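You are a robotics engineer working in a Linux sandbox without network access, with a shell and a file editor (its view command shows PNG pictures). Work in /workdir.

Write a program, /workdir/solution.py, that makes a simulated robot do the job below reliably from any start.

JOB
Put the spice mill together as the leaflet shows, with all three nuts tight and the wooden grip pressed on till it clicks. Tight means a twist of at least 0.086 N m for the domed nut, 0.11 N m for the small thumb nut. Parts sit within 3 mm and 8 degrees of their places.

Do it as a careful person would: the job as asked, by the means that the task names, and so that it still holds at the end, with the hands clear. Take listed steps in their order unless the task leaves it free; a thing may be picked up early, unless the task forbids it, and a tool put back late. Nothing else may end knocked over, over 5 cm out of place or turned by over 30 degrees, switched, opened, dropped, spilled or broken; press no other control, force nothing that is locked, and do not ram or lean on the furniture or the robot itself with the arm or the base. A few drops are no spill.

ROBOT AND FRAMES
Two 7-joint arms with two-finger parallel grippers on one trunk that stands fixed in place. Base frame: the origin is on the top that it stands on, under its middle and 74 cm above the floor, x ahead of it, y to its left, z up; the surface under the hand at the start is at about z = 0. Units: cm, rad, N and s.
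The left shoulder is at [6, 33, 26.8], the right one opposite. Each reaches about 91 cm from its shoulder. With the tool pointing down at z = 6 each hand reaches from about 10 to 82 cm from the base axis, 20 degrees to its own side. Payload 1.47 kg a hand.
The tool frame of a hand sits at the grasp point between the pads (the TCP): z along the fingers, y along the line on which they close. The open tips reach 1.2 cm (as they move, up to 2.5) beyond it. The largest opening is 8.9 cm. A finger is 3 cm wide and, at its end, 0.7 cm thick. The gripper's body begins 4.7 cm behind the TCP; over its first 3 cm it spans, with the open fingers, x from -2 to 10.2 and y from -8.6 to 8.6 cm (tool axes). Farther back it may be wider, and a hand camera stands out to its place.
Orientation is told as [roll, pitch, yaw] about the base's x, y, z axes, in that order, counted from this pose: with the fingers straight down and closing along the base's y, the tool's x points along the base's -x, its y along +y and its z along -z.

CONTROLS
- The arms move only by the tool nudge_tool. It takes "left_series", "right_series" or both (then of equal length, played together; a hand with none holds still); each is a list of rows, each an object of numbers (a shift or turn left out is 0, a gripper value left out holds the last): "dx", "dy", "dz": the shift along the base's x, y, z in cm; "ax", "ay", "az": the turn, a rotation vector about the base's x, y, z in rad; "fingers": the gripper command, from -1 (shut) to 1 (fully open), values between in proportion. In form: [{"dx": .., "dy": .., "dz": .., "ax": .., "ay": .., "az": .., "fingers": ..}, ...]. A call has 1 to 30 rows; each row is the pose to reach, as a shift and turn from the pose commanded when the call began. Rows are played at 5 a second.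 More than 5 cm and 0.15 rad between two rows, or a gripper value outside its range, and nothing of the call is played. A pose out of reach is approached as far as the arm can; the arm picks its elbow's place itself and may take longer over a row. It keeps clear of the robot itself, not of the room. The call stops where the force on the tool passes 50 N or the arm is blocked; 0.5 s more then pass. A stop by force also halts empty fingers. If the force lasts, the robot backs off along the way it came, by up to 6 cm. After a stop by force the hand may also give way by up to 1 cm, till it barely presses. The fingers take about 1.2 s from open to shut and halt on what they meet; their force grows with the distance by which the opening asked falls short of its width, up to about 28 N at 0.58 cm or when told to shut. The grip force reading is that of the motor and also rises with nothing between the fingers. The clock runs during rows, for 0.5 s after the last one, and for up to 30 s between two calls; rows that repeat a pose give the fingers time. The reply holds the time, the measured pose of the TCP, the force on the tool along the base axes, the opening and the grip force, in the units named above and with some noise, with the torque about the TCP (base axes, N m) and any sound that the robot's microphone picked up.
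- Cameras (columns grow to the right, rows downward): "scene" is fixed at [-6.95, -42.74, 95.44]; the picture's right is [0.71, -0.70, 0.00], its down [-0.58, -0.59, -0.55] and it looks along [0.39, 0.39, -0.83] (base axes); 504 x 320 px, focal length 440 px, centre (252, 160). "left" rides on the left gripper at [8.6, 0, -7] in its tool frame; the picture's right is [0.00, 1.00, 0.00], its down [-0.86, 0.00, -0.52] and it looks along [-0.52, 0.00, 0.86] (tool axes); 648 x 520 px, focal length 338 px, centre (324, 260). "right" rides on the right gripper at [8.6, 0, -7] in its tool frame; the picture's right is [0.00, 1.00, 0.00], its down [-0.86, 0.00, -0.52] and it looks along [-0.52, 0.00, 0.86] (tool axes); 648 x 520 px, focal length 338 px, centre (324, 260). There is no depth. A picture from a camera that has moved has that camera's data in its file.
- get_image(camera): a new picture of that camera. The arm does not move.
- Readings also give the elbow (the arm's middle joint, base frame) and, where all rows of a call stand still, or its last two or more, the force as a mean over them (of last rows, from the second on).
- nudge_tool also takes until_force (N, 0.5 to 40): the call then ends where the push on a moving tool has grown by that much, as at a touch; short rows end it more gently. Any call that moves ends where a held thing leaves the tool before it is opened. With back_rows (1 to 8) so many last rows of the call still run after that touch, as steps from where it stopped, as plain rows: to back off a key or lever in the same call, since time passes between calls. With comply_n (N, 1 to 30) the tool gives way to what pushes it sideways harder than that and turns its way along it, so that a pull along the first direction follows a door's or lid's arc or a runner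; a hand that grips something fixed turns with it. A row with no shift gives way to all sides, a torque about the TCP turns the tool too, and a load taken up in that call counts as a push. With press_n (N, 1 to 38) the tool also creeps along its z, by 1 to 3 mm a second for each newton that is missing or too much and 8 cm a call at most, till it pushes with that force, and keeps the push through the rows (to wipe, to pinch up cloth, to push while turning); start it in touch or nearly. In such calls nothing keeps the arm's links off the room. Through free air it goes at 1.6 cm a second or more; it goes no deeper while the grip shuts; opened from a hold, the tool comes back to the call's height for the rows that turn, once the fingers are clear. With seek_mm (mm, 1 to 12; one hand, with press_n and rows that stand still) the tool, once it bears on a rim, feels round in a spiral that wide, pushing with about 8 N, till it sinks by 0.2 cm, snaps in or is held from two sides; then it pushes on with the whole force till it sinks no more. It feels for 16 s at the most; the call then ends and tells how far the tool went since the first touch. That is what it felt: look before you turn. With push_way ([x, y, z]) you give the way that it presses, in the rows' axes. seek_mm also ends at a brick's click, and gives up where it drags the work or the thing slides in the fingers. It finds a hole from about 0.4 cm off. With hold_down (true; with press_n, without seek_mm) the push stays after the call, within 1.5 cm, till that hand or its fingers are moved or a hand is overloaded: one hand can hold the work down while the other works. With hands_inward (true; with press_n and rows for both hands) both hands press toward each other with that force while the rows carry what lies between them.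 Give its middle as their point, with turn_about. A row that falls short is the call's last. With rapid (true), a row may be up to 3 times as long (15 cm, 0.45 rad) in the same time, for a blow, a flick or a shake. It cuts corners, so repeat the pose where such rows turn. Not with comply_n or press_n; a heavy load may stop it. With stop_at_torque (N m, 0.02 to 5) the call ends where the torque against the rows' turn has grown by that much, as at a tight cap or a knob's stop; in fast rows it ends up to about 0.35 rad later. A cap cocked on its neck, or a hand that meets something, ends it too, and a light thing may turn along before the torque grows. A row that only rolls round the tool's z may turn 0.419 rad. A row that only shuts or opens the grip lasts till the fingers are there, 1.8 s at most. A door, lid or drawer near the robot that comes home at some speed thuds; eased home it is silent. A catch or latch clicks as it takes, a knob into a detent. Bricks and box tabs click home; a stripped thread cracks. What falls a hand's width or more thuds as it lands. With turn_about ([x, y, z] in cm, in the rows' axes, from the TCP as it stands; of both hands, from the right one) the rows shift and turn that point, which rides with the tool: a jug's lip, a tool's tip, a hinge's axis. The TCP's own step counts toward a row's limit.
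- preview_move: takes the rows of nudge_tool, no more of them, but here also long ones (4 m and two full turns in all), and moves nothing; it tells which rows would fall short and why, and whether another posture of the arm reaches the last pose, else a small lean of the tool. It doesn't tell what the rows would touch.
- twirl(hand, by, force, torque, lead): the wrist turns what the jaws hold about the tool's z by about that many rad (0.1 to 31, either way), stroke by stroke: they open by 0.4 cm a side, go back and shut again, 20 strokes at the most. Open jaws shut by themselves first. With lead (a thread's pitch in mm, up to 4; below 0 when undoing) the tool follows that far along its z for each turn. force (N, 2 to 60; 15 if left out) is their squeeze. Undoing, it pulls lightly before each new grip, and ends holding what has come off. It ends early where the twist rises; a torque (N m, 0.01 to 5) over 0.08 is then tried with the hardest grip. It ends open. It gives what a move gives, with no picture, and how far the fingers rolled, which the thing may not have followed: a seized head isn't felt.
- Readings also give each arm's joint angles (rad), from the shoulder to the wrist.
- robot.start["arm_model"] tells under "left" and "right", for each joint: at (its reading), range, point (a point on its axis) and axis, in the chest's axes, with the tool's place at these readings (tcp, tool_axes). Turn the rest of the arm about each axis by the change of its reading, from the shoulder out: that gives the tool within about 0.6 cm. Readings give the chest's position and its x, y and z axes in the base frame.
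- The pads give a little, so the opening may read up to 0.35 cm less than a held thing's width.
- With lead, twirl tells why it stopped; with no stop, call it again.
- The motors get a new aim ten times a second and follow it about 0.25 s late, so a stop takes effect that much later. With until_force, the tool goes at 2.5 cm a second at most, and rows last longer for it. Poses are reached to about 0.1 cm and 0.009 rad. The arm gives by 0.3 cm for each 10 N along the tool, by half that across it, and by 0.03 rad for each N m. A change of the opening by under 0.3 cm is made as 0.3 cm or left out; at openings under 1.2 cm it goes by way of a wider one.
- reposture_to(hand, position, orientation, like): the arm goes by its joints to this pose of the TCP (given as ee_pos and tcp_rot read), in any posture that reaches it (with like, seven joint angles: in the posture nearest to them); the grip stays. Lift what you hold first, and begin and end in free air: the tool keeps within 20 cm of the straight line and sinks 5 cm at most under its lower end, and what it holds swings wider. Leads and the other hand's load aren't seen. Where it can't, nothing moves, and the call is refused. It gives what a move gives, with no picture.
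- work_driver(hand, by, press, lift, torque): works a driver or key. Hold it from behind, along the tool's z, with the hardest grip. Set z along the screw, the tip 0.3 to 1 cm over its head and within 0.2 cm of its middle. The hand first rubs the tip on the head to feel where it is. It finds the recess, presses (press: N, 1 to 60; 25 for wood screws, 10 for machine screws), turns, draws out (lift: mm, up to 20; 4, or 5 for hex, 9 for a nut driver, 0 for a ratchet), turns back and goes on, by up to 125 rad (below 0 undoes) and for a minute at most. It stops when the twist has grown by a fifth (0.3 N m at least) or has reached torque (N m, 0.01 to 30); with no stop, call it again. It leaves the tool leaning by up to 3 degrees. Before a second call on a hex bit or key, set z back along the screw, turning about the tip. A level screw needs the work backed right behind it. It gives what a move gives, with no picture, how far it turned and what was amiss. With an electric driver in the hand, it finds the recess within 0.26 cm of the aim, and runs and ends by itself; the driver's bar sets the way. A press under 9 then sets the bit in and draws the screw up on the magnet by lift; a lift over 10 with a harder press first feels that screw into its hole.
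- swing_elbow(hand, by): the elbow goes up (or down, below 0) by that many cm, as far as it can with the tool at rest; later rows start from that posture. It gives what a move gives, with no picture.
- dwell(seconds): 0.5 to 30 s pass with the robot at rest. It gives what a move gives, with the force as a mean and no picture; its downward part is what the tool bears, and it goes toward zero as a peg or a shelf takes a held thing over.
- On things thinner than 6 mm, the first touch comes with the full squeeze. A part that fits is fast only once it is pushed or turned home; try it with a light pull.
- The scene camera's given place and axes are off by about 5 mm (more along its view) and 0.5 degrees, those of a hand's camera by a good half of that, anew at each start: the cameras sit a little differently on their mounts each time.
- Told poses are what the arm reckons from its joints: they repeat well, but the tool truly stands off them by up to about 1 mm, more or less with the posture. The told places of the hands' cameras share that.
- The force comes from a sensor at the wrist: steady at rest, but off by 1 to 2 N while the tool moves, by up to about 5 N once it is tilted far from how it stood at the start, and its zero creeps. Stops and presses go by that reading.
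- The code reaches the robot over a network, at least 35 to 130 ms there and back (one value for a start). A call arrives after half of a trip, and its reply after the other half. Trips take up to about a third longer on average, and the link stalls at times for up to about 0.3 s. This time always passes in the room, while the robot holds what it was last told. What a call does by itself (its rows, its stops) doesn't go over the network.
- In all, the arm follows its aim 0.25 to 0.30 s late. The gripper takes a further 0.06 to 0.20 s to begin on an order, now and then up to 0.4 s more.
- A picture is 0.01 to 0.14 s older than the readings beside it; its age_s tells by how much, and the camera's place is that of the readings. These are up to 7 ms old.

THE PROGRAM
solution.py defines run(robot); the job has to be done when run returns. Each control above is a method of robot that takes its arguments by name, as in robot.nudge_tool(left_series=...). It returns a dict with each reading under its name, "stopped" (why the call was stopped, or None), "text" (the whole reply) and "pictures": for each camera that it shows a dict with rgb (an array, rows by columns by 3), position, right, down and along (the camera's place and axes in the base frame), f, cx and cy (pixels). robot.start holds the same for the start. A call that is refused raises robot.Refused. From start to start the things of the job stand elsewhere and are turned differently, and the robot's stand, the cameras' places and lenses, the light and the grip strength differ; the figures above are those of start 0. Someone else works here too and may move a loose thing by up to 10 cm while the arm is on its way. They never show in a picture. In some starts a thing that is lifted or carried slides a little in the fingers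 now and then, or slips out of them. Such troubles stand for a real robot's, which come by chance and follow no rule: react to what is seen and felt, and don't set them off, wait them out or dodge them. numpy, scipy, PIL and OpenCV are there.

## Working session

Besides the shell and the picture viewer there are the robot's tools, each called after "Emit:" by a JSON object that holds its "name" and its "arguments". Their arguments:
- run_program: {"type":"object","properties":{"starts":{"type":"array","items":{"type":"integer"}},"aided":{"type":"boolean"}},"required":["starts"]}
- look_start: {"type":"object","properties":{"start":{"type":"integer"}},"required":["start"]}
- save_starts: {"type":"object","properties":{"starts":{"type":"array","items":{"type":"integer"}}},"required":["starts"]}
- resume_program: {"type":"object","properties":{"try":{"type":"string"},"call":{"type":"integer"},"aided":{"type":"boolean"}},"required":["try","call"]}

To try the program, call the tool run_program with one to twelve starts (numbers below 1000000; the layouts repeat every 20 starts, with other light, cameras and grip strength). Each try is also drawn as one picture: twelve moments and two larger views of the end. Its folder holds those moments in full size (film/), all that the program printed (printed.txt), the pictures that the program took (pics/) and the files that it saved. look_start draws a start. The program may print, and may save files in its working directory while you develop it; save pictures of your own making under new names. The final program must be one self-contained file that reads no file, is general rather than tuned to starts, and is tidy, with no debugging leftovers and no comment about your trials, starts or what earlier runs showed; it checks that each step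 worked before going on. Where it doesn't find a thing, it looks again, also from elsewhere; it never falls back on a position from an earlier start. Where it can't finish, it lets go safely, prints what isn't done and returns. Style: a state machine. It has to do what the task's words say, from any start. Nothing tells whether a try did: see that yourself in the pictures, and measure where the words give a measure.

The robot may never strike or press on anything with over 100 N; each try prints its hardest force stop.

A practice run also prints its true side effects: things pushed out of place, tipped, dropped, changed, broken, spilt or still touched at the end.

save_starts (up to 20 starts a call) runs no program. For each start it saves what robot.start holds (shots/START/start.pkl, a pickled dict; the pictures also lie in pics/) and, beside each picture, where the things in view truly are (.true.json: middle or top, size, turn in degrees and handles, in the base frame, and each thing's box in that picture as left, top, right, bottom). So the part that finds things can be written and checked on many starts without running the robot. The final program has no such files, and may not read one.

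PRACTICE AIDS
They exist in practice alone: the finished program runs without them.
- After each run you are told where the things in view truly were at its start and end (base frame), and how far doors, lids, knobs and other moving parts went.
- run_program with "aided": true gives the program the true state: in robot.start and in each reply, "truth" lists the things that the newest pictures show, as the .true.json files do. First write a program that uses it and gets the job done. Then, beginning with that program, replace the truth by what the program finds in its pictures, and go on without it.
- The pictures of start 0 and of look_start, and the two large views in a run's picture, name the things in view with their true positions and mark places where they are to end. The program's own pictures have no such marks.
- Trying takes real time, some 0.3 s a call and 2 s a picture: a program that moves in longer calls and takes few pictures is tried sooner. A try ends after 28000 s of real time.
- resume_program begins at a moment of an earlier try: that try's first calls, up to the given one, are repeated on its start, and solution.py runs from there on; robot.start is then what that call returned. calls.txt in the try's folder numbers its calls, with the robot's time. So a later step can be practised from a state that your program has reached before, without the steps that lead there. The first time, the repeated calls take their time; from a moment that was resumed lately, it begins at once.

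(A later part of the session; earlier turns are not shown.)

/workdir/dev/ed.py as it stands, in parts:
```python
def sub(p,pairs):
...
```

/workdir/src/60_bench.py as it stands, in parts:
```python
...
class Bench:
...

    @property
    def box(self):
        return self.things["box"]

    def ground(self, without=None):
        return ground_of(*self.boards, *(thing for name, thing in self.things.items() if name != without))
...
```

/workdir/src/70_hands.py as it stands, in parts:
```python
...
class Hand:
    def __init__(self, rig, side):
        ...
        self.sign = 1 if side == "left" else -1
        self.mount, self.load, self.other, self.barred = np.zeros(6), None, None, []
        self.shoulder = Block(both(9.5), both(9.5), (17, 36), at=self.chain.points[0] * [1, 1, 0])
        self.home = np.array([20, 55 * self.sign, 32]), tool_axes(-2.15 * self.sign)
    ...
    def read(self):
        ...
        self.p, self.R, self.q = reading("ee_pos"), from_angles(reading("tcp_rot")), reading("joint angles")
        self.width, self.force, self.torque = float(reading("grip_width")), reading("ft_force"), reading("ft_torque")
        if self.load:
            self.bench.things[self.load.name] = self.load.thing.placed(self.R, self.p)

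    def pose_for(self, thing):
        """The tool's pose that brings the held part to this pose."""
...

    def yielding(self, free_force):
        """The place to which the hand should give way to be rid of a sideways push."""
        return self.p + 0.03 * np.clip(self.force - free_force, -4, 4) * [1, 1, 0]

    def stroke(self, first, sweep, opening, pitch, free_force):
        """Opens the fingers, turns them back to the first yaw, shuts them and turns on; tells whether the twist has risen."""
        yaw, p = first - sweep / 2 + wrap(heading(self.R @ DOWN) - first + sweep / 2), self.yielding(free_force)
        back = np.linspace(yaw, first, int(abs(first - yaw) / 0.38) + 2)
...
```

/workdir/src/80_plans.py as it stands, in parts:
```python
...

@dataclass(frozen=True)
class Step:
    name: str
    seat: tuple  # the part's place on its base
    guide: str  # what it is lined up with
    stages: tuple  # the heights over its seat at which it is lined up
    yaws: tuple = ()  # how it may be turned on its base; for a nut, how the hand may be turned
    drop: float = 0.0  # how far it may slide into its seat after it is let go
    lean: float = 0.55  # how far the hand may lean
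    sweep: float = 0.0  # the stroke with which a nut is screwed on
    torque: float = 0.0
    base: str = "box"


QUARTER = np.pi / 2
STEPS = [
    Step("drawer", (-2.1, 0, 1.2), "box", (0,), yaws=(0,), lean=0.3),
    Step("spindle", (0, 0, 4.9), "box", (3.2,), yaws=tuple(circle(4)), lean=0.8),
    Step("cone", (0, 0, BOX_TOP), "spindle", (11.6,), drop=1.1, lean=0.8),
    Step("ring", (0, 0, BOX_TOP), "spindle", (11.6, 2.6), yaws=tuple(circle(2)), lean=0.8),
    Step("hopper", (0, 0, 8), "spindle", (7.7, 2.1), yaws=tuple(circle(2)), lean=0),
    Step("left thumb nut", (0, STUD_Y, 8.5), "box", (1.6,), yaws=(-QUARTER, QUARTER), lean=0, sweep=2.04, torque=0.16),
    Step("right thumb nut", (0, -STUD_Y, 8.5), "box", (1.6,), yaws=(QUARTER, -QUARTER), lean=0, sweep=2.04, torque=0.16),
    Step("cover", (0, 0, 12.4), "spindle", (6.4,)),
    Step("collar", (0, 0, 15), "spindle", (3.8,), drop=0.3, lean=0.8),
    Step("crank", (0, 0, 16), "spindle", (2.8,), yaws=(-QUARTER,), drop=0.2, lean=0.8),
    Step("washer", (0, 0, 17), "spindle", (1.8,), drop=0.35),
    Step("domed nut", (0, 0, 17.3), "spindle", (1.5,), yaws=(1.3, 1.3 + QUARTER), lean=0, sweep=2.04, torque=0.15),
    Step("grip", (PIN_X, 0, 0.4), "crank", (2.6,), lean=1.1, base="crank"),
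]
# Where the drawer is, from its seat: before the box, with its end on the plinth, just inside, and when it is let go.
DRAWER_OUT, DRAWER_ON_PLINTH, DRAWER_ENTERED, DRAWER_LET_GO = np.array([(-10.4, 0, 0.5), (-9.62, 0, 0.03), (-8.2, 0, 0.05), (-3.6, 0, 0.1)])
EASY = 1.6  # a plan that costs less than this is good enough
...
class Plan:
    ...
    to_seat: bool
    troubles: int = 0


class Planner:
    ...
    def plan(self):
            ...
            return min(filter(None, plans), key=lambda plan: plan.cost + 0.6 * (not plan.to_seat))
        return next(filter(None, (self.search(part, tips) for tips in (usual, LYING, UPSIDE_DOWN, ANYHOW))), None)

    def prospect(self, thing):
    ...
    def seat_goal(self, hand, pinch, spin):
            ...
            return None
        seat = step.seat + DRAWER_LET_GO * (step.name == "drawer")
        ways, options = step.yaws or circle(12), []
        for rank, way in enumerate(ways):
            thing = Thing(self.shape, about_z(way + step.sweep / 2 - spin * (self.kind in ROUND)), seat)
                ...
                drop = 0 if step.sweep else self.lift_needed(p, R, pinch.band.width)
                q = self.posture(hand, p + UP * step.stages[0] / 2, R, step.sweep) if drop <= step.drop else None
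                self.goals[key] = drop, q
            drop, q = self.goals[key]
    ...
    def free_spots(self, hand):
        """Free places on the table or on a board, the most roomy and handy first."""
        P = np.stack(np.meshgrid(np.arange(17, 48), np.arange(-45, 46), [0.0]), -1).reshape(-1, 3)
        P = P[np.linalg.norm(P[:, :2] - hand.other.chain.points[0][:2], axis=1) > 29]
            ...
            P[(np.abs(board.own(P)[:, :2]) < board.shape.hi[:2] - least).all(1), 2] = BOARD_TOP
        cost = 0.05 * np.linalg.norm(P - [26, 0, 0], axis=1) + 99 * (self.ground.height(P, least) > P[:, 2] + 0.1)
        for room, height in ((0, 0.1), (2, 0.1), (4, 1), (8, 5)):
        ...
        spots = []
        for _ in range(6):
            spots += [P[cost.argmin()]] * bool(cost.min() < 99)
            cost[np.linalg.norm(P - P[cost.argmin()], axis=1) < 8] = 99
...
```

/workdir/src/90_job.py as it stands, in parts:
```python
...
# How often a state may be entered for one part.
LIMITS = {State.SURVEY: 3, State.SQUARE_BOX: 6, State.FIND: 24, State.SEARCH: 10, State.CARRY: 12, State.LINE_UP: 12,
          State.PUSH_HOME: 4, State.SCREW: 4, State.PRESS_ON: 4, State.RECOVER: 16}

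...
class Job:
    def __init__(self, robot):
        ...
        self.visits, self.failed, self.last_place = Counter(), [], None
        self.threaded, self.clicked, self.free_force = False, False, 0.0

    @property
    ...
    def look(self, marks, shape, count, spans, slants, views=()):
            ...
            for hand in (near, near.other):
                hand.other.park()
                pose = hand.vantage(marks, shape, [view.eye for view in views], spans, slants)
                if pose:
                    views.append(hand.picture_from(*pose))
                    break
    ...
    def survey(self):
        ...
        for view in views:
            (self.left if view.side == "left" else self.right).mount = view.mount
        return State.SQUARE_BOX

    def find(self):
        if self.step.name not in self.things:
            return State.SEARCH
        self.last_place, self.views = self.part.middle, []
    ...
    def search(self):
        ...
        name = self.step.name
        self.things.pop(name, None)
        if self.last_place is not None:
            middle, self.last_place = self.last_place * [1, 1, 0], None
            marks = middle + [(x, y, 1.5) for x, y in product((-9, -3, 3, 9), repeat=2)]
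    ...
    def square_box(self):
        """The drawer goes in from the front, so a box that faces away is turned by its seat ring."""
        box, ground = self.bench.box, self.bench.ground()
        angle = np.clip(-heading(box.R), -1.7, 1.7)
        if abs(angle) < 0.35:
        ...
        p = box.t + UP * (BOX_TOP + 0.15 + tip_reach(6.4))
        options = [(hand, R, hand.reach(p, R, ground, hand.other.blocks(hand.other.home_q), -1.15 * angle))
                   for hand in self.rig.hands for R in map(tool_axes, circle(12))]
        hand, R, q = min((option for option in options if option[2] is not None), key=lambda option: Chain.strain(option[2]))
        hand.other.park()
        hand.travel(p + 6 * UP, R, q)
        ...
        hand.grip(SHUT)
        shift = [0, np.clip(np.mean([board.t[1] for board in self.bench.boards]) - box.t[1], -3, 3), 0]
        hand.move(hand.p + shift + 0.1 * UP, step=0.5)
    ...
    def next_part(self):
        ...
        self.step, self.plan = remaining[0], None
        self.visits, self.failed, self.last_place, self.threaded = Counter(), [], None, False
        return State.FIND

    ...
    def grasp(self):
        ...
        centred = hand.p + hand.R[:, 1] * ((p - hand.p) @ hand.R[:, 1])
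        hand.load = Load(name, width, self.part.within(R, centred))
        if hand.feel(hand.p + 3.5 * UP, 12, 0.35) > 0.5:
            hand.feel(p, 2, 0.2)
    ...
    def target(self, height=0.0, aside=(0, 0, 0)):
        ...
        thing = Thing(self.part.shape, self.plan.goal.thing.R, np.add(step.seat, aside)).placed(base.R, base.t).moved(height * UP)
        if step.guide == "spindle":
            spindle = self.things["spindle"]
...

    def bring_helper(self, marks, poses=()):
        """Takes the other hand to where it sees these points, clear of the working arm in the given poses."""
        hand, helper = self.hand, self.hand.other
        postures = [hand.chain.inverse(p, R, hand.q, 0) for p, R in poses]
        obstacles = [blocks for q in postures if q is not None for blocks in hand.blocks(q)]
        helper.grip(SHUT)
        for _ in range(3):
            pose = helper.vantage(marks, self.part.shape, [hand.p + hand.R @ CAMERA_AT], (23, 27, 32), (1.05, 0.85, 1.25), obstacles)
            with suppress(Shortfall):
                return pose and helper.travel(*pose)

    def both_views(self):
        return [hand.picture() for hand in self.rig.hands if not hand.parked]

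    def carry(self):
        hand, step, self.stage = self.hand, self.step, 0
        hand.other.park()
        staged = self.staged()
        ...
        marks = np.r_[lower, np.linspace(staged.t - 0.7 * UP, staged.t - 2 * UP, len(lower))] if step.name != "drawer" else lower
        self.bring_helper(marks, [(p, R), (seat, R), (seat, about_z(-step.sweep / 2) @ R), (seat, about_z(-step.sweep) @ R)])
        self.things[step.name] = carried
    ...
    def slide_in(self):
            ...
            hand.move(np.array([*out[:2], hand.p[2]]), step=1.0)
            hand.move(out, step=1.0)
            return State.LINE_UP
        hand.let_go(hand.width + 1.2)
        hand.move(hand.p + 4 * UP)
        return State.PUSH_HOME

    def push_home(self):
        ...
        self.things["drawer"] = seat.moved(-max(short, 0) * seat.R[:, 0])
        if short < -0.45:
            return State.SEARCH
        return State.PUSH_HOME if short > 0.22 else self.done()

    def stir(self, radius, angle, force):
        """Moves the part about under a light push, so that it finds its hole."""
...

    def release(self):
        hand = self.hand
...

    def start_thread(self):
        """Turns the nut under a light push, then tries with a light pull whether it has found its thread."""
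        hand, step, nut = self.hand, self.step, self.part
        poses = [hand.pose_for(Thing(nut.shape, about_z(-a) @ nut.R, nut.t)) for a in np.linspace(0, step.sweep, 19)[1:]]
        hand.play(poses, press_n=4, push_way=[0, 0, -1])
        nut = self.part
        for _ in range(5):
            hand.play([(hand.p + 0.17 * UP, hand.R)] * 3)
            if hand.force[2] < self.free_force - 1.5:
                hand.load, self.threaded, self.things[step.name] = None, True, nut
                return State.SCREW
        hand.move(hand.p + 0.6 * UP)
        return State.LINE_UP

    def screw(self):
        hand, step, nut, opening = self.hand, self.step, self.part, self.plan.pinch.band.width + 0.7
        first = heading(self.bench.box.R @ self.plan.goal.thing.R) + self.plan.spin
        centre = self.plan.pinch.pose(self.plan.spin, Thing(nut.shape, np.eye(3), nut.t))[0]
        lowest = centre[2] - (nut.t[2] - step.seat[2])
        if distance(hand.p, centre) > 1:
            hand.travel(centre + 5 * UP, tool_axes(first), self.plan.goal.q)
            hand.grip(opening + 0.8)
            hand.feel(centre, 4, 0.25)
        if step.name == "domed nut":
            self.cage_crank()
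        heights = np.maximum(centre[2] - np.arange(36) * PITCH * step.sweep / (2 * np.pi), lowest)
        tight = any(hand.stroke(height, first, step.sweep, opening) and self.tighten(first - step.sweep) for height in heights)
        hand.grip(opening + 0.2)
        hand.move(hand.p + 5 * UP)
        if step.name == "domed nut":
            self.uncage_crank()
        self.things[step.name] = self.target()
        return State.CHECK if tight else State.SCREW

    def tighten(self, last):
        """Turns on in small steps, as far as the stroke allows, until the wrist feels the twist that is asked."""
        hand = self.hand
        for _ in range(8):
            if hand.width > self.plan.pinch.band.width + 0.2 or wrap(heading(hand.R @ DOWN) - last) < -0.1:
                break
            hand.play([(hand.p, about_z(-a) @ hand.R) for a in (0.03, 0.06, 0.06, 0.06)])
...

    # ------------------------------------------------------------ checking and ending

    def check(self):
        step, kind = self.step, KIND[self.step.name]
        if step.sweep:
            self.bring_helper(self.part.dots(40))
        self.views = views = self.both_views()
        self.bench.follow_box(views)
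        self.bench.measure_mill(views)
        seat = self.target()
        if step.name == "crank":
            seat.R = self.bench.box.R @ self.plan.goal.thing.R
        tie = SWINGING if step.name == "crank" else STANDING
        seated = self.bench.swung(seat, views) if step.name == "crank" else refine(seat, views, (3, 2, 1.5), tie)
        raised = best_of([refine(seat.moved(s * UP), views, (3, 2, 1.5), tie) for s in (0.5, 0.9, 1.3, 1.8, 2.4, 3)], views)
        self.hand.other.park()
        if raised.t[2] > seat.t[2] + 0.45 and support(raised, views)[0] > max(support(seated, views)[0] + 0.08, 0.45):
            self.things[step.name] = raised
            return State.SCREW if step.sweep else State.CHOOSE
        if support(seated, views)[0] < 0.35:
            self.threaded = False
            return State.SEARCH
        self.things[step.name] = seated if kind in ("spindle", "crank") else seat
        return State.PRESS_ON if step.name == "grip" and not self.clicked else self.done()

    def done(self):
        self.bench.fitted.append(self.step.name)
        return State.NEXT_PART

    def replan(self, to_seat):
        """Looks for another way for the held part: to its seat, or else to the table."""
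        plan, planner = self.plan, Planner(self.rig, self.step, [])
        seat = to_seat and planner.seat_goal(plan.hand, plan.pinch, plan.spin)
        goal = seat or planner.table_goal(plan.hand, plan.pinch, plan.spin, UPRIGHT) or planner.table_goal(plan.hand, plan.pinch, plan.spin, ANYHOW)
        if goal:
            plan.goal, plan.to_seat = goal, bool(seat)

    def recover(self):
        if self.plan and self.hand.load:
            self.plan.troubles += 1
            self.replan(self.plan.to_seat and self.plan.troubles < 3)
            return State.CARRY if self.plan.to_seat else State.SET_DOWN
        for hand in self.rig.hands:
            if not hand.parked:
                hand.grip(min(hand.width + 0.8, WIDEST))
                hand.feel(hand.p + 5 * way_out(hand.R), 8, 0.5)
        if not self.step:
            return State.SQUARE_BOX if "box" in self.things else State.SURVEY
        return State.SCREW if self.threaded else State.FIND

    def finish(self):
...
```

```bash
cd /workdir; cat > /tmp/e2.py <<'E'
import sys; sys.path.insert(0,'dev')
from ed import *
sub('70_hands.py',[
('''self.other, self.barred = np.zeros(6), None, None, []
''','''self.other, self.barred, self.zero = np.zeros(6), None, None, [], np.zeros((2, 3))
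'''),
('''        self.width, self.force, self.torque = float(reading("grip_width")), reading("ft_force"), reading("ft_torque")
''','''        self.width, (self.force, self.torque) = float(reading("grip_width")), [reading("ft_force"), reading("ft_torque")] - self.zero
'''),
('''    def pose_for(self, thing):''','''    def tare(self):
        self.zero = self.zero + [self.force, self.torque]
        self.read()

    def pose_for(self, thing):'''),
('''    def yielding(self, free_force):
        """The place to which the hand should give way to be rid of a sideways push."""
        return self.p + 0.03 * np.clip(self.force - free_force, -4, 4) * [1, 1, 0]

    def stroke(self, first, sweep, opening, pitch, free_force):''','''    def press(self, poses, force):
        self.play(poses, press_n=float(np.clip(force + self.zero[0, 2], 1.5, 8)), push_way=[0, 0, -1])

    @property
    def give(self):
        """The shift that eases a sideways push."""
        return 0.03 * np.clip(self.force, -4, 4) * [1, 1, 0]

    def stroke(self, first, sweep, opening, pitch):'''),
('''self.yielding(free_force)''','''self.p + self.give'''),
])
between('80_plans.py','@dataclass(frozen=True)\nclass Step','# Where the drawer is','''@dataclass(frozen=True)
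class Step:
    name: str
    seat: tuple  # the part's place on its base
    stages: tuple  # the heights over its seat at which it is lined up
    yaws: tuple = ()  # how it may be turned on its base; for a nut, how the hand may be turned
    wiggle: float = 0.0  # how far it is turned to and fro to find its seat
    drop: float = 0.0  # how far it may slide into its seat after it is let go
    proud: float = 0.0  # how far it stands over its seat until it is screwed or pressed on
    lean: float = 0.55  # how far the hand may lean
    sweep: float = 0.0  # the stroke with which a nut is screwed on
    torque: float = 0.0
    base: str = "box"


QUARTER = np.pi / 2
STEPS = [
    Step("drawer", (-2.1, 0, 1.2), (0,), yaws=(0,), lean=0.3),
    Step("spindle", (0, 0, SPINDLE_FOOT), (3.2,), yaws=tuple(circle(4)), lean=0.8),
    Step("cone", (0, 0, BOX_TOP), (11.6,), drop=1.1, lean=0.8),
    Step("ring", (0, 0, BOX_TOP), (11.6, 2.6), yaws=tuple(circle(2)), wiggle=0.2, lean=0.8),
    Step("hopper", (0, 0, 8), (7.7, 2.1), yaws=tuple(circle(2)), wiggle=0.07, lean=0),
    Step("left thumb nut", (0, STUD_Y, 8.5), (1.6,), yaws=(-QUARTER, QUARTER), proud=0.65, lean=0, sweep=2.04, torque=0.16),
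    Step("right thumb nut", (0, -STUD_Y, 8.5), (1.6,), yaws=(QUARTER, -QUARTER), proud=0.65, lean=0, sweep=2.04, torque=0.16),
    Step("cover", (0, 0, 12.4), (6.4,)),
    Step("collar", (0, 0, 15), (3.8,), drop=0.3, lean=0.8),
    Step("crank", (0, 0, CRANK_FOOT), (2.8,), yaws=(-QUARTER,), wiggle=0.2, drop=0.2, lean=0.8),
    Step("washer", (0, 0, 17), (1.8,), drop=0.35),
    Step("domed nut", (0, 0, 17.3), (1.5,), yaws=(1.3, 1.3 + QUARTER), proud=0.7, lean=0, sweep=2.04, torque=0.15),
    Step("grip", (PIN_X, 0, 0.4), (2.6,), proud=0.2, lean=1.1, base="crank"),
]
''')
sub('80_plans.py',[
('''    troubles: int = 0
''','''    troubles: int = 0
    eyes: tuple = ()  # from where the other hand has watched
'''),
('''        return next(filter(None, (self.search(part, tips) for tips in (usual, LYING, UPSIDE_DOWN, ANYHOW))), None)
''','''        ways = (usual, LYING, UPSIDE_DOWN, ANYHOW) if self.kind in ROUND or tilt(part.R) > 1 else (usual,)
        return next(filter(None, (self.search(part, tips) for tips in ways)), None)
'''),
('''        seat = step.seat + DRAWER_LET_GO * (step.name == "drawer")
''','''        seat = step.seat + DRAWER_LET_GO * (step.name == "drawer")
        to_stage = UP * step.stages[0] / 2 + base.R @ (DRAWER_OUT - DRAWER_LET_GO) * (step.name == "drawer")
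'''),
('''                q = self.posture(hand, p + UP * step.stages[0] / 2, R, step.sweep) if drop <= step.drop else None
''','''                q = self.posture(hand, p + to_stage, R, step.sweep) if drop <= step.drop else None
'''),
('''np.arange(-45, 46), [0.0]), -1).reshape(-1, 3)''','''np.arange(-38, 39) + round(self.bench.middle[1]), [0.0]), -1).reshape(-1, 3)'''),
('''np.linalg.norm(P - [26, 0, 0], axis=1)''','''np.linalg.norm(P - [26, 4 * hand.sign, 0], axis=1)'''),
('''        for _ in range(6):
            spots''','''        for _ in range(10):
            spots'''),
])
sub('60_bench.py',[
('''    def ground(self, without=None):''','''    @property
    def middle(self):
        return np.mean([board.t for board in self.boards], 0)

    def ground(self, without=None):'''),
])
sub('90_job.py',[
('''State.CARRY: 12, State.LINE_UP: 12,
          State.PUSH_HOME: 4, State.SCREW: 4, State.PRESS_ON: 4, State.RECOVER: 16}''','''State.CARRY: 14, State.LINE_UP: 24,
          State.PUSH_HOME: 6, State.SCREW: 6, State.PRESS_ON: 4, State.RECOVER: 20}'''),
('''        self.threaded, self.clicked, self.free_force = False, False, 0.0
''','''        self.threaded, self.fast, self.resume = False, False, State.SURVEY
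'''),
('''            (self.left if view.side == "left" else self.right).mount = view.mount
''','''            (self.left if view.side == "left" else self.right).mount = view.mount
        self.resume = State.SQUARE_BOX
'''),
('''    def find(self):
        if self.step''','''    def find(self):
        self.resume, self.threaded = State.FIND, False
        if self.step'''),
('''        self.things.pop(name, None)
        if self.last_place''','''        self.things.pop(name, None)
        self.resume, self.bench.leniency = State.FIND, 1 + 0.5 * (self.visits[State.SEARCH] - 1)
        if self.last_place'''),
('''        box, ground = self.bench.box, self.bench.ground()
''','''        box = self.bench.box
'''),
('''        options = [(hand, R, hand.reach(p, R, ground, hand.other.blocks(hand.other.home_q), -1.15 * angle))
                   for hand in self.rig.hands for R in map(tool_axes, circle(12))]
        hand, R, q = min((option for option in options if option[2] is not None), key=lambda option: Chain.strain(option[2]))
''','''        hand, R, q = self.rig.handiest(p, circle(12), -1.15 * angle)
'''),
('''np.mean([board.t[1] for board in self.bench.boards]) - box.t[1]''','''self.bench.middle[1] - box.t[1]'''),
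('''        self.visits, self.failed, self.last_place, self.threaded = Counter(), [], None, False
''','''        self.visits, self.failed, self.last_place, self.fast, self.bench.leniency = Counter(), [], None, False, 1.0
'''),
('''        hand.load = Load(name, width, self.part.within(R, centred))
''','''        hand.load = Load(name, width, *[self.part.within(R, centred)] * 2)
'''),
('''        hand.other.park()
        hand.travel(p + 5 * UP, R, goal.q)
        hand.feel(p + UP * (goal.drop - 0.25), 2.5, 0.2)
''','''        self.resume = State.FIND
        hand.other.park()
        hand.travel(p + 5 * UP, R, goal.q)
        if not 0.05 < hand.feel(p + UP * (goal.drop - 1.2), 2.5, 0.2) < 2.3:
            self.failed.append((goal.thing.middle, R, hand))
            raise Trouble(f"the {self.step.name} cannot be put down there")
'''),
('''        if step.guide == "spindle":''','''        if step.base == "box" and thing.t[2] > 12:'''),
])
between('90_job.py','    def bring_helper(','    def both_views(','''    def bring_helper(self, marks, poses=()):
        """Takes the other hand to a new side from which it sees these points, clear of the working arm in the given poses."""
        hand, helper = self.hand, self.hand.other
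        postures = [q for q in (hand.chain.inverse(p, R, hand.q, 0) for p, R in poses) if q is not None]
        p, R = poses[0] if poses else (hand.p, hand.R)
        helper.grip(SHUT)
        for _ in range(3):
            eyes = [p + R @ CAMERA_AT, *self.plan.eyes[-2:] * bool(poses)]
            pose = helper.vantage(marks, self.part.shape, eyes, (23, 27, 32), (1.05, 0.85, 1.25), postures)
            if not pose:
                return
            with suppress(Shortfall):
                helper.travel(*pose)
                self.plan.eyes += (helper.p + helper.R @ CAMERA_AT,)
                return

''')
sub('90_job.py',[
('''        hand, step, self.stage = self.hand, self.step, 0
''','''        hand, step, self.stage, self.resume = self.hand, self.step, 0, State.FIND
'''),
('''[(p, R), (seat, R), (seat, about_z(-step.sweep / 2) @ R), (seat, about_z(-step.sweep) @ R)])''','''[(p, R), (seat, R), (seat + 5.5 * UP, R)])'''),
('''        hand.let_go(hand.width + 1.2)
        hand.move(hand.p + 4 * UP)
''','''        self.resume = State.PUSH_HOME
        hand.let_go(hand.width + 1.2)
        hand.move(hand.p + 4 * UP)
'''),
('''        if short < -0.45:
            return State.SEARCH
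''','''        if short < -0.45:
            self.last_place = seat.at(DRAWER_OUT)
            return State.SEARCH
'''),
])
between('90_job.py','    def stir(','    def release(','''    def stir(self, radius, angle):
        """Moves the part about under a light push, so that it finds its hole."""
        hand, part = self.hand, self.part
        hand.press([hand.pose_for(Thing(part.shape, about_z(angle * np.sin(a)) @ part.R,
                                        part.t + radius * np.array([np.cos(2 * a), np.sin(2 * a), 0]) * (a > 0)))
                    for a in (*circle(14)[1:], 0)], 3)

    def insert(self):
        hand, step, self.resume, self.rig.heard = self.hand, self.step, State.CHECK, ""
        last = self.stage + 1 == len(step.stages)
        height = (self.plan.goal.drop or -0.15) if last else step.stages[self.stage + 1]
        p, start = hand.pose_for(self.target(height))[0], hand.p
        allowed, wide = 0.2 - min(height, 0) + step.proud, self.plan.misses % 2
        hand.tare()
        for k, radius in enumerate((0.1, 0.2, 0.3, 0.4, 0) if wide else (0.07, 0.14, 0.22, 0.1, 0)):
            if hand.p[2] - p[2] < 0.05 or hand.feel(p) < allowed + 0.45 * (k > 2 and step.sweep > 0):
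                if not last:
                    self.stage += 1
                    return State.LINE_UP
                return State.START_THREAD if step.sweep else State.RELEASE
            if radius:
                self.stir(radius, step.wiggle * (k + 1) / 4)
                p[:2] = hand.p[:2]
        hand.move(np.array([*hand.p[:2], start[2]]), step=1.0)
        return self.missed()

    def missed(self):
        """The part is lined up anew; every second time it is brought anew."""
        self.plan.misses += 1
        if self.plan.misses % 2 == 0:
            raise Trouble(f"the {self.step.name} does not go in")
        return State.LINE_UP

''')
sub('80_plans.py',[('''    troubles: int = 0
''','''    troubles: int = 0
    misses: int = 0
''')])
sub('90_job.py',[('''            hand.move(out, step=1.0)
            return State.LINE_UP
''','''            hand.move(out, step=1.0)
            return self.missed()
''')])
between('90_job.py','    def start_thread(','    # ------------------------------------------------------------ checking','''    def start_thread(self):
        """Turns the nut under a light push, then tries with a light pull whether it has found its thread."""
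        hand, step = self.hand, self.step
        hand.other.park()
        for _ in range(3):
            nut, angles = self.part, np.linspace(0, step.sweep / 3, 7)[1:]
            hand.press([hand.pose_for(Thing(nut.shape, about_z(-a) @ nut.R, nut.t + hand.give)) for a in angles], 4)
        nut, pulls = self.part, []
        for _ in range(6):
            hand.play([(hand.p + 0.15 * UP, hand.R)] * 3)
            pulls.append(-hand.force[2])
            if pulls[-1] > 2.6 or len(pulls) > 1 and min(pulls[-2:]) > 1.3:
                hand.load, self.threaded, self.things[step.name] = None, True, nut
                return State.SCREW
        hand.move(hand.p + 0.6 * UP)
        self.plan.troubles += 1
        raise Trouble(f"the {step.name} did not find its thread")

    def screw(self):
        hand, step, nut, opening = self.hand, self.step, self.part, self.plan.pinch.band.width + 0.7
        first = heading(self.bench.box.R @ self.plan.goal.thing.R) + self.plan.spin
        centre = self.plan.pinch.pose(0, Thing(nut.shape, np.eye(3), nut.t))[0]
        lowest = centre[2] - (nut.t[2] - step.seat[2])
        if distance(hand.p, centre) > 1:
            hand.travel(centre + 5 * UP, tool_axes(first), self.plan.goal.q)
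            hand.grip(opening + 0.8)
            if hand.feel(centre, 4, 0.25) > 0.3:
                raise Trouble(f"the fingers did not get round the {step.name}")
        hand.grip(opening)
        hand.move(centre)
        if step.name == "domed nut":
            self.cage_crank()
        hand.tare()
        self.fast = any(hand.stroke(first, step.sweep, opening, PITCH * (hand.p[2] > lowest)) and self.tighten(first - step.sweep)
                        for _ in range(34))
        hand.grip(opening + 0.2)
        hand.move(hand.p + 5 * UP)
        if step.name == "domed nut":
            self.uncage_crank()
        self.things[step.name] = self.target()
        return State.CHECK

    def tighten(self, last):
        """Turns on in small steps, as far as the stroke allows, until the wrist feels the twist that is asked."""
        hand = self.hand
        for k in range(8):
            if k > 1 and hand.torque[2] < 0.04 or wrap(heading(hand.R @ DOWN) - last) < -0.1:
                break
            hand.play([(hand.p, about_z(-a) @ hand.R) for a in (0.03, 0.06, 0.06, 0.06)])
            if hand.torque[2] > self.step.torque:
                return True
        return False

    def press_on(self):
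        """Presses the grip down; its dome lies between the fingertips, so that the crank cannot swing away."""
        p = self.part.at([0, 0, 3.35]) + tip_reach(1.4) * UP
        hand, R, q = self.rig.handiest(p, np.add(heading(self.things["crank"].R), ACROSS))
        self.plan.hand = hand
        hand.other.park()
        hand.travel(p + 4 * UP, R, q)
        hand.grip(1.4)
        if hand.feel(p - 0.7 * UP, 3, 0.2) < 0.05:
            raise Trouble("the fingers did not meet the grip")
        for force in (14, 22, 28, 34, 40):
            hand.feel(hand.p - (0.4 + 0.04 * force) * UP, force, 0.1)
            if self.clicked:
                break
        hand.move(hand.p + 5 * UP)
        return State.CHECK

    @property
    def clicked(self):
        return "snap" in self.rig.heard or "click" in self.rig.heard

''')
between('90_job.py','    def check(','    def done(','''    def check(self):
        step, kind = self.step, KIND[self.step.name]
        if self.hand.other.parked or step.sweep:
            self.bring_helper(self.target().dots(40))
        self.views = views = self.both_views()
        self.bench.follow_box(views)
        self.bench.measure_mill(views)
        seat = self.target()
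        if step.name == "crank":
            seat.R = self.bench.box.R @ self.plan.goal.thing.R
        seated = self.bench.swung(seat, views) if step.name == "crank" else refine(seat, views, (3, 2, 1.5), STANDING)
        tie = FREE if step.name == "crank" else STANDING
        raised = best_of([refine(seat.moved(s * UP), views, (3, 2, 1.5), tie) for s in (0.5, 0.9, 1.3, 1.8, 2.4, 3)], views)
        self.hand.other.park()
        if raised.t[2] > seat.t[2] + 0.45 and support(raised, views)[0] > max(support(seated, views)[0] + 0.08, 0.45):
            self.things[step.name], self.resume = raised, State.CHECK if self.threaded else State.FIND
            return State.SCREW if self.threaded else State.CHOOSE
        if support(seated, views)[0] < 0.35 or step.sweep and not self.threaded:
            self.last_place = seat.middle
            return State.SEARCH
        self.things[step.name] = seated if kind in ("spindle", "crank", "grip") else seat
        if step.sweep and not self.fast:
            return State.SCREW
        return State.PRESS_ON if step.name == "grip" and not self.clicked else self.done()

''')
between('90_job.py','    def replan(','    def finish(','''    def replan(self, to_seat):
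        """Looks for another way for the held part: to its seat, or else to the table."""
        plan, planner = self.plan, Planner(self.rig, self.step, self.failed)
        grasp = plan.hand, plan.pinch, plan.spin
        seat = to_seat and planner.seat_goal(*grasp)
        ways = (UPRIGHT, LYING, ANYHOW) if KIND[self.step.name] in ROUND else (UPRIGHT, ANYHOW)
        goal = seat or next(filter(None, (planner.table_goal(*grasp, tips) for tips in ways)), None)
        if goal:
            plan.goal, plan.to_seat = goal, bool(seat)

    def recover(self):
        if self.plan and self.hand.load:
            self.plan.troubles += 1
            self.replan(self.plan.to_seat and self.plan.troubles < 3)
            return State.CARRY if self.plan.to_seat else State.SET_DOWN
        for hand in self.rig.hands:
            with suppress(Shortfall):
                if hand.p[2] < 28:
                    hand.grip(min(hand.width + 0.8, WIDEST))
                    hand.feel(hand.p + 5 * way_out(hand.R), 8, 0.5)
        if self.resume is State.CHECK:
            self.hand.other.park()
        return self.resume

''')
E
python /tmp/e2.py; cat /tmp/a.txt /tmp/b.txt | grep ^028; grep -n "guide\|free_force\|SWINGING" src/*.py; cat dev/t_dry.py
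```

```text
028_start20 42
028_start23 65
028_start25 84
028_start27 113
028_start30 20
028_start33 35
028_start34 72
src/30_vision.py:114:SWINGING = (0.06, 0.06, 0.1, 0.05, 0.05, 0.3)
src/60_bench.py:224:            plays.append(SWINGING)
src/60_bench.py:250:            return best_of([self.in_play(way, views, SWINGING) for way in ways[:8]], views)
from lib import *
import lib,os
class Fake:
    class Refused(Exception): pass
    def __init__(s):
        s.start=S0; s.r={k:v for k,v in S0.items() if k!='pictures'}; s.n=0; s.strokes=0; s.pics=0
    def set(s,side,p,R,q):
        s.r.update({side+'_ee_pos':p,side+'_tcp_rot':to_angles(R),side+'_joint angles':q})
    def nudge_tool(s,left_series=None,right_series=None,**o):
        side='left' if left_series else 'right'; rows=left_series or right_series; s.n+=1
        assert len(rows)<=30,len(rows); s.last=(side,{k:round(v,2) for k,v in rows[-1].items()})
        p0=np.array(s.r[side+'_ee_pos']); R0=from_angles(s.r[side+'_tcp_rot']); q=np.array(s.r[side+'_joint angles']); text=''; pl,Rl=p0,R0
        for row in rows:
            p=p0+[row['dx'],row['dy'],row['dz']]; R=turn([row['ax'],row['ay'],row['az']])@R0
            a=turn_vector(Rl.T@R); assert distance(p,pl)<=5 and (np.linalg.norm(a)<=0.15 or (np.hypot(*a[:2])<1e-3 and abs(a[2])<0.419)),(p-pl,a); pl,Rl=p,R
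            q2=CH[side].inverse(p,R,q,0.0)
            if q2 is None: text='out of reach'; break
            if s.state=='PUSH_HOME' and s.job.target().own(p)[0]>-6.95 and p[2]<6: break
            q=q2; s.set(side,p,R,q)
            if 'fingers' in row:
                w=(row['fingers']+1)*4.45
                if w==0 and s.state in('GRASP','SCREW'): w=s.job.plan.pinch.band.width
                s.r[side+'_grip_width']=w
        s.r.update(text=text,stopped='torque' if 'stop_at_torque' in o else None,heard='snap'); s.r[side+'_ft_torque']=[0,0,.2]; s.r[side+'_ft_force']=[0,0,-3*(s.state=='START_THREAD')]
        return dict(s.r)
    def reposture_to(s,hand,position,orientation,like):
        s.last=(hand,np.round(position,1),np.round(orientation,2),np.round(like,2)); s.n+=1; p=np.array(position); R=from_angles(orientation); q=CH[hand].inverse(p,R,np.array(like))
        if q is None: raise s.Refused('no posture')
        s.set(hand,p,R,q); s.r['stopped']=None; return dict(s.r)
    def get_image(s,camera):
        s.pics+=1
        R=from_angles(s.r[camera+'_tcp_rot']); p=np.array(s.r[camera+'_ee_pos'])
        return {'pictures':{camera:dict(rgb=np.zeros((520,648,3),np.uint8),position=p+R@CAMERA_AT,right=R[:,1],down=R@[-.855,0,-.518],along=R@[-.518,0,.855],f=338,cx=324,cy=260)}}
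lib.refine=lambda t,*a,**k:t; lib.support=lambda t,v:(0.7,5); lib.best_of=lambda t,v:t[0]; lib.keyed=lambda k,t,v:t; lib.adjust=lambda t,*a:t
def locate(b,name,views):
    t=b.things[name]
    if KIND[name] in SAME_WAY_UP and t.R[2,2]<0: t=t.moved(R=turn(np.pi*t.R[:,0]))
    if KIND[name] in ROUND: t=Thing(t.shape,about_z(np.arctan2(t.R[1,2],t.R[0,2]))@about_y(tilt(t.R)),t.t)
    b.things[name]=t; return True
Bench.locate=locate; Bench.swung=staticmethod(lambda c,v:c)
def bench(job,s):
    th,bo=pickle.load(open(f'/tmp/bench{s}.pkl','rb')); b=job.bench; tr=survey_data(s)[1]
    b.boards=[Thing(SHAPES['board'],*x) for x in bo]
    for n,(R,t) in th.items(): b.things[n]=Thing(Shape([Block(both(10),both(7),(0,7.5))],gap=5) if 'nap' in n else SHAPES[KIND.get(n,n)],R,t)
    if 'collar' not in th: b.things['collar']=Thing(SHAPES['collar'],about_z(-.7)@about_y(.49),[46.7,-53,.56])
    for n,k in KIND.items():
        t=b.things[n]; e,tt=err(tr,k,t)
        if k in KEPT_ON: b.things[n]=Thing(t.shape,np.eye(3),b.things[KEPT_ON[k]].t); continue
        g=b.ground(n)
        if tt<3 or tt>177: b.things[n]=g.stand(t,np.pi*(tt>90))
        else:
            if k in ROUND: t=t.moved(R=about_z(np.arctan2(t.R[1,2],t.R[0,2]))@about_y(np.radians(tt))@t.R.T)
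            b.things[n]=t
for s in map(int,sys.argv[1:]):
    r=Fake(); job=Job(r); r.job=job; bench(job,s); out=[]; T=Counter()
    for st in State:
        def wrapd(f,name):
            def g():
                r.state=name; t0=time.process_time()
                try: n=f()
                except Trouble as e:
                    import traceback; print(name,e,[f'{x.name}:{x.lineno}' for x in traceback.extract_tb(e.__traceback__)[1:]],[(h.p.round(1),h.q.round(2)) for h in job.rig.hands],r.last); raise SystemExit
                finally: T[name]+=time.process_time()-t0
                if name=='CHOOSE':
                    p=job.plan; R=p.pinch.pose(p.spin,job.part)[1]
                    out.append(f"{job.step.name[:5]}:{p.hand.side[0]}{'' if p.to_seat else '>DOWN'} {p.cost:.1f} l{p.pinch.lean:.1f}"+(f" o{p.opening-p.pinch.band.width:.1f}" if p.opening-p.pinch.band.width<1 else '')+(f" d{p.goal.drop:.1f}" if p.goal.drop else ''))
                if name=='CHOOSE' and os.environ.get('V'): print(out[-1],round(time.process_time()-t0),job.part.t,p.goal.thing.t,flush=True)
                if name=='CARRY' and job.hand.other.parked: out.append('NOHELPER')
                return n
            return g
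        if st is not State.FINISH: setattr(job,st.name.lower(),wrapd(getattr(job,st.name.lower()),st.name))
    print('---',s); job.run(State.SQUARE_BOX); print('; '.join(out)); print(r.n,r.pics,{k:round(v) for k,v in T.items() if v>1},flush=True)
```

```bash
cd /workdir; ls; ls src dev; wc -l src/*.py; cat /tmp/a.txt /tmp/b.txt | tail -30; ls -la /tmp/meas_*.pkl; ps aux | grep python | head
```

```text
dev
m1.png
m2.png
m3.png
old
pics
runs
shots
solution.py
src
start0
dev:
ba0.py
ba1.py
base.py
build.py
cover.py
cover2.py
data.py
dims.py
dry_all.sh
ed.py
exp.py
kin.py
layouts.py
lg.sh
lib.py
mont.py
par.sh
run_a.py
run_b.py
run_c.py
run_d.py
run_e.py
run_lib.py
see.py
seg.sh
shape.py
sol.py
sum.py
t_bench.py
t_body.py
t_body2.py
t_cal.py
t_close.py
t_col.py
t_collect.py
t_cone.py
t_d7.py
t_dims.py
t_dry.py
t_find.py
t_find2.py
t_label.py
t_lay.py
t_loc.py
t_meas.py
t_miss.py
t_mount.py
t_mount2.py
t_mount3.py
t_noise.py
t_prof.py
t_rail.py
t_ref.py
t_rep.py
t_round.py
t_show.py
t_slip.py
t_stat.py
t_survey.py
t_tips.py
t_x.py

src:
10_shapes.py
20_parts.py
30_vision.py
40_body.py
50_search.py
60_bench.py
70_hands.py
80_plans.py
90_job.py
debug.py
gather.py
   270 src/10_shapes.py
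    72 src/20_parts.py
   181 src/30_vision.py
   155 src/40_body.py
   174 src/50_search.py
   269 src/60_bench.py
   281 src/70_hands.py
   293 src/80_plans.py
   560 src/90_job.py
   140 src/debug.py
    17 src/gather.py
  2412 total
CARRY: the right arm did not get there: None
CARRY: the right arm did not get there: None
CARRY: the hopper is not seen in the hand
SCREW: refused: row 1 steps farther than a row can; nothing moved
SCREW: refused: row 1 steps farther than a row can; nothing moved
CHECK: the left arm did not get there: None
GRASP: the fingers did not close on the right thumb nut
SCREW: refused: row 1 steps farther than a row can; nothing moved
SCREW: refused: row 1 steps farther than a row can; nothing moved
028_start29 138
SCREW: refused: row 1 steps farther than a row can; nothing moved
SCREW: refused: row 1 steps farther than a row can; nothing moved
SCREW: refused: row 1 steps farther than a row can; nothing moved
SCREW: refused: row 1 steps farther than a row can; nothing moved
028_start30 20
SCREW: refused: row 1 steps farther than a row can; nothing moved
028_start33 35
CARRY: the right arm did not get there: None
CARRY: the right arm did not get there: None
SET_DOWN: refused: it found no way there; nothing moved
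SET_DOWN: refused: it found no way there; nothing moved
GRASP: the right arm did not get there: None
SCREW: refused: row 1 steps farther than a row can; nothing moved
SCREW: refused: row 1 steps farther than a row can; nothing moved
SCREW: refused: row 1 steps farther than a row can; nothing moved
028_start34 72
028_start36 80
CARRY: the left hand was stopped: stopped in row 8 (left hand): the held thing left the tool; the commanded pose is now the measured one
CARRY: the ring slipped out
028_start37 91
-rw-r--r-- 1 agent agent 1226281 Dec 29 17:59 /tmp/meas_a.pkl
agent     8887  0.0  0.0   4320  2644 ?        S    18:02   0:00 grep python
```

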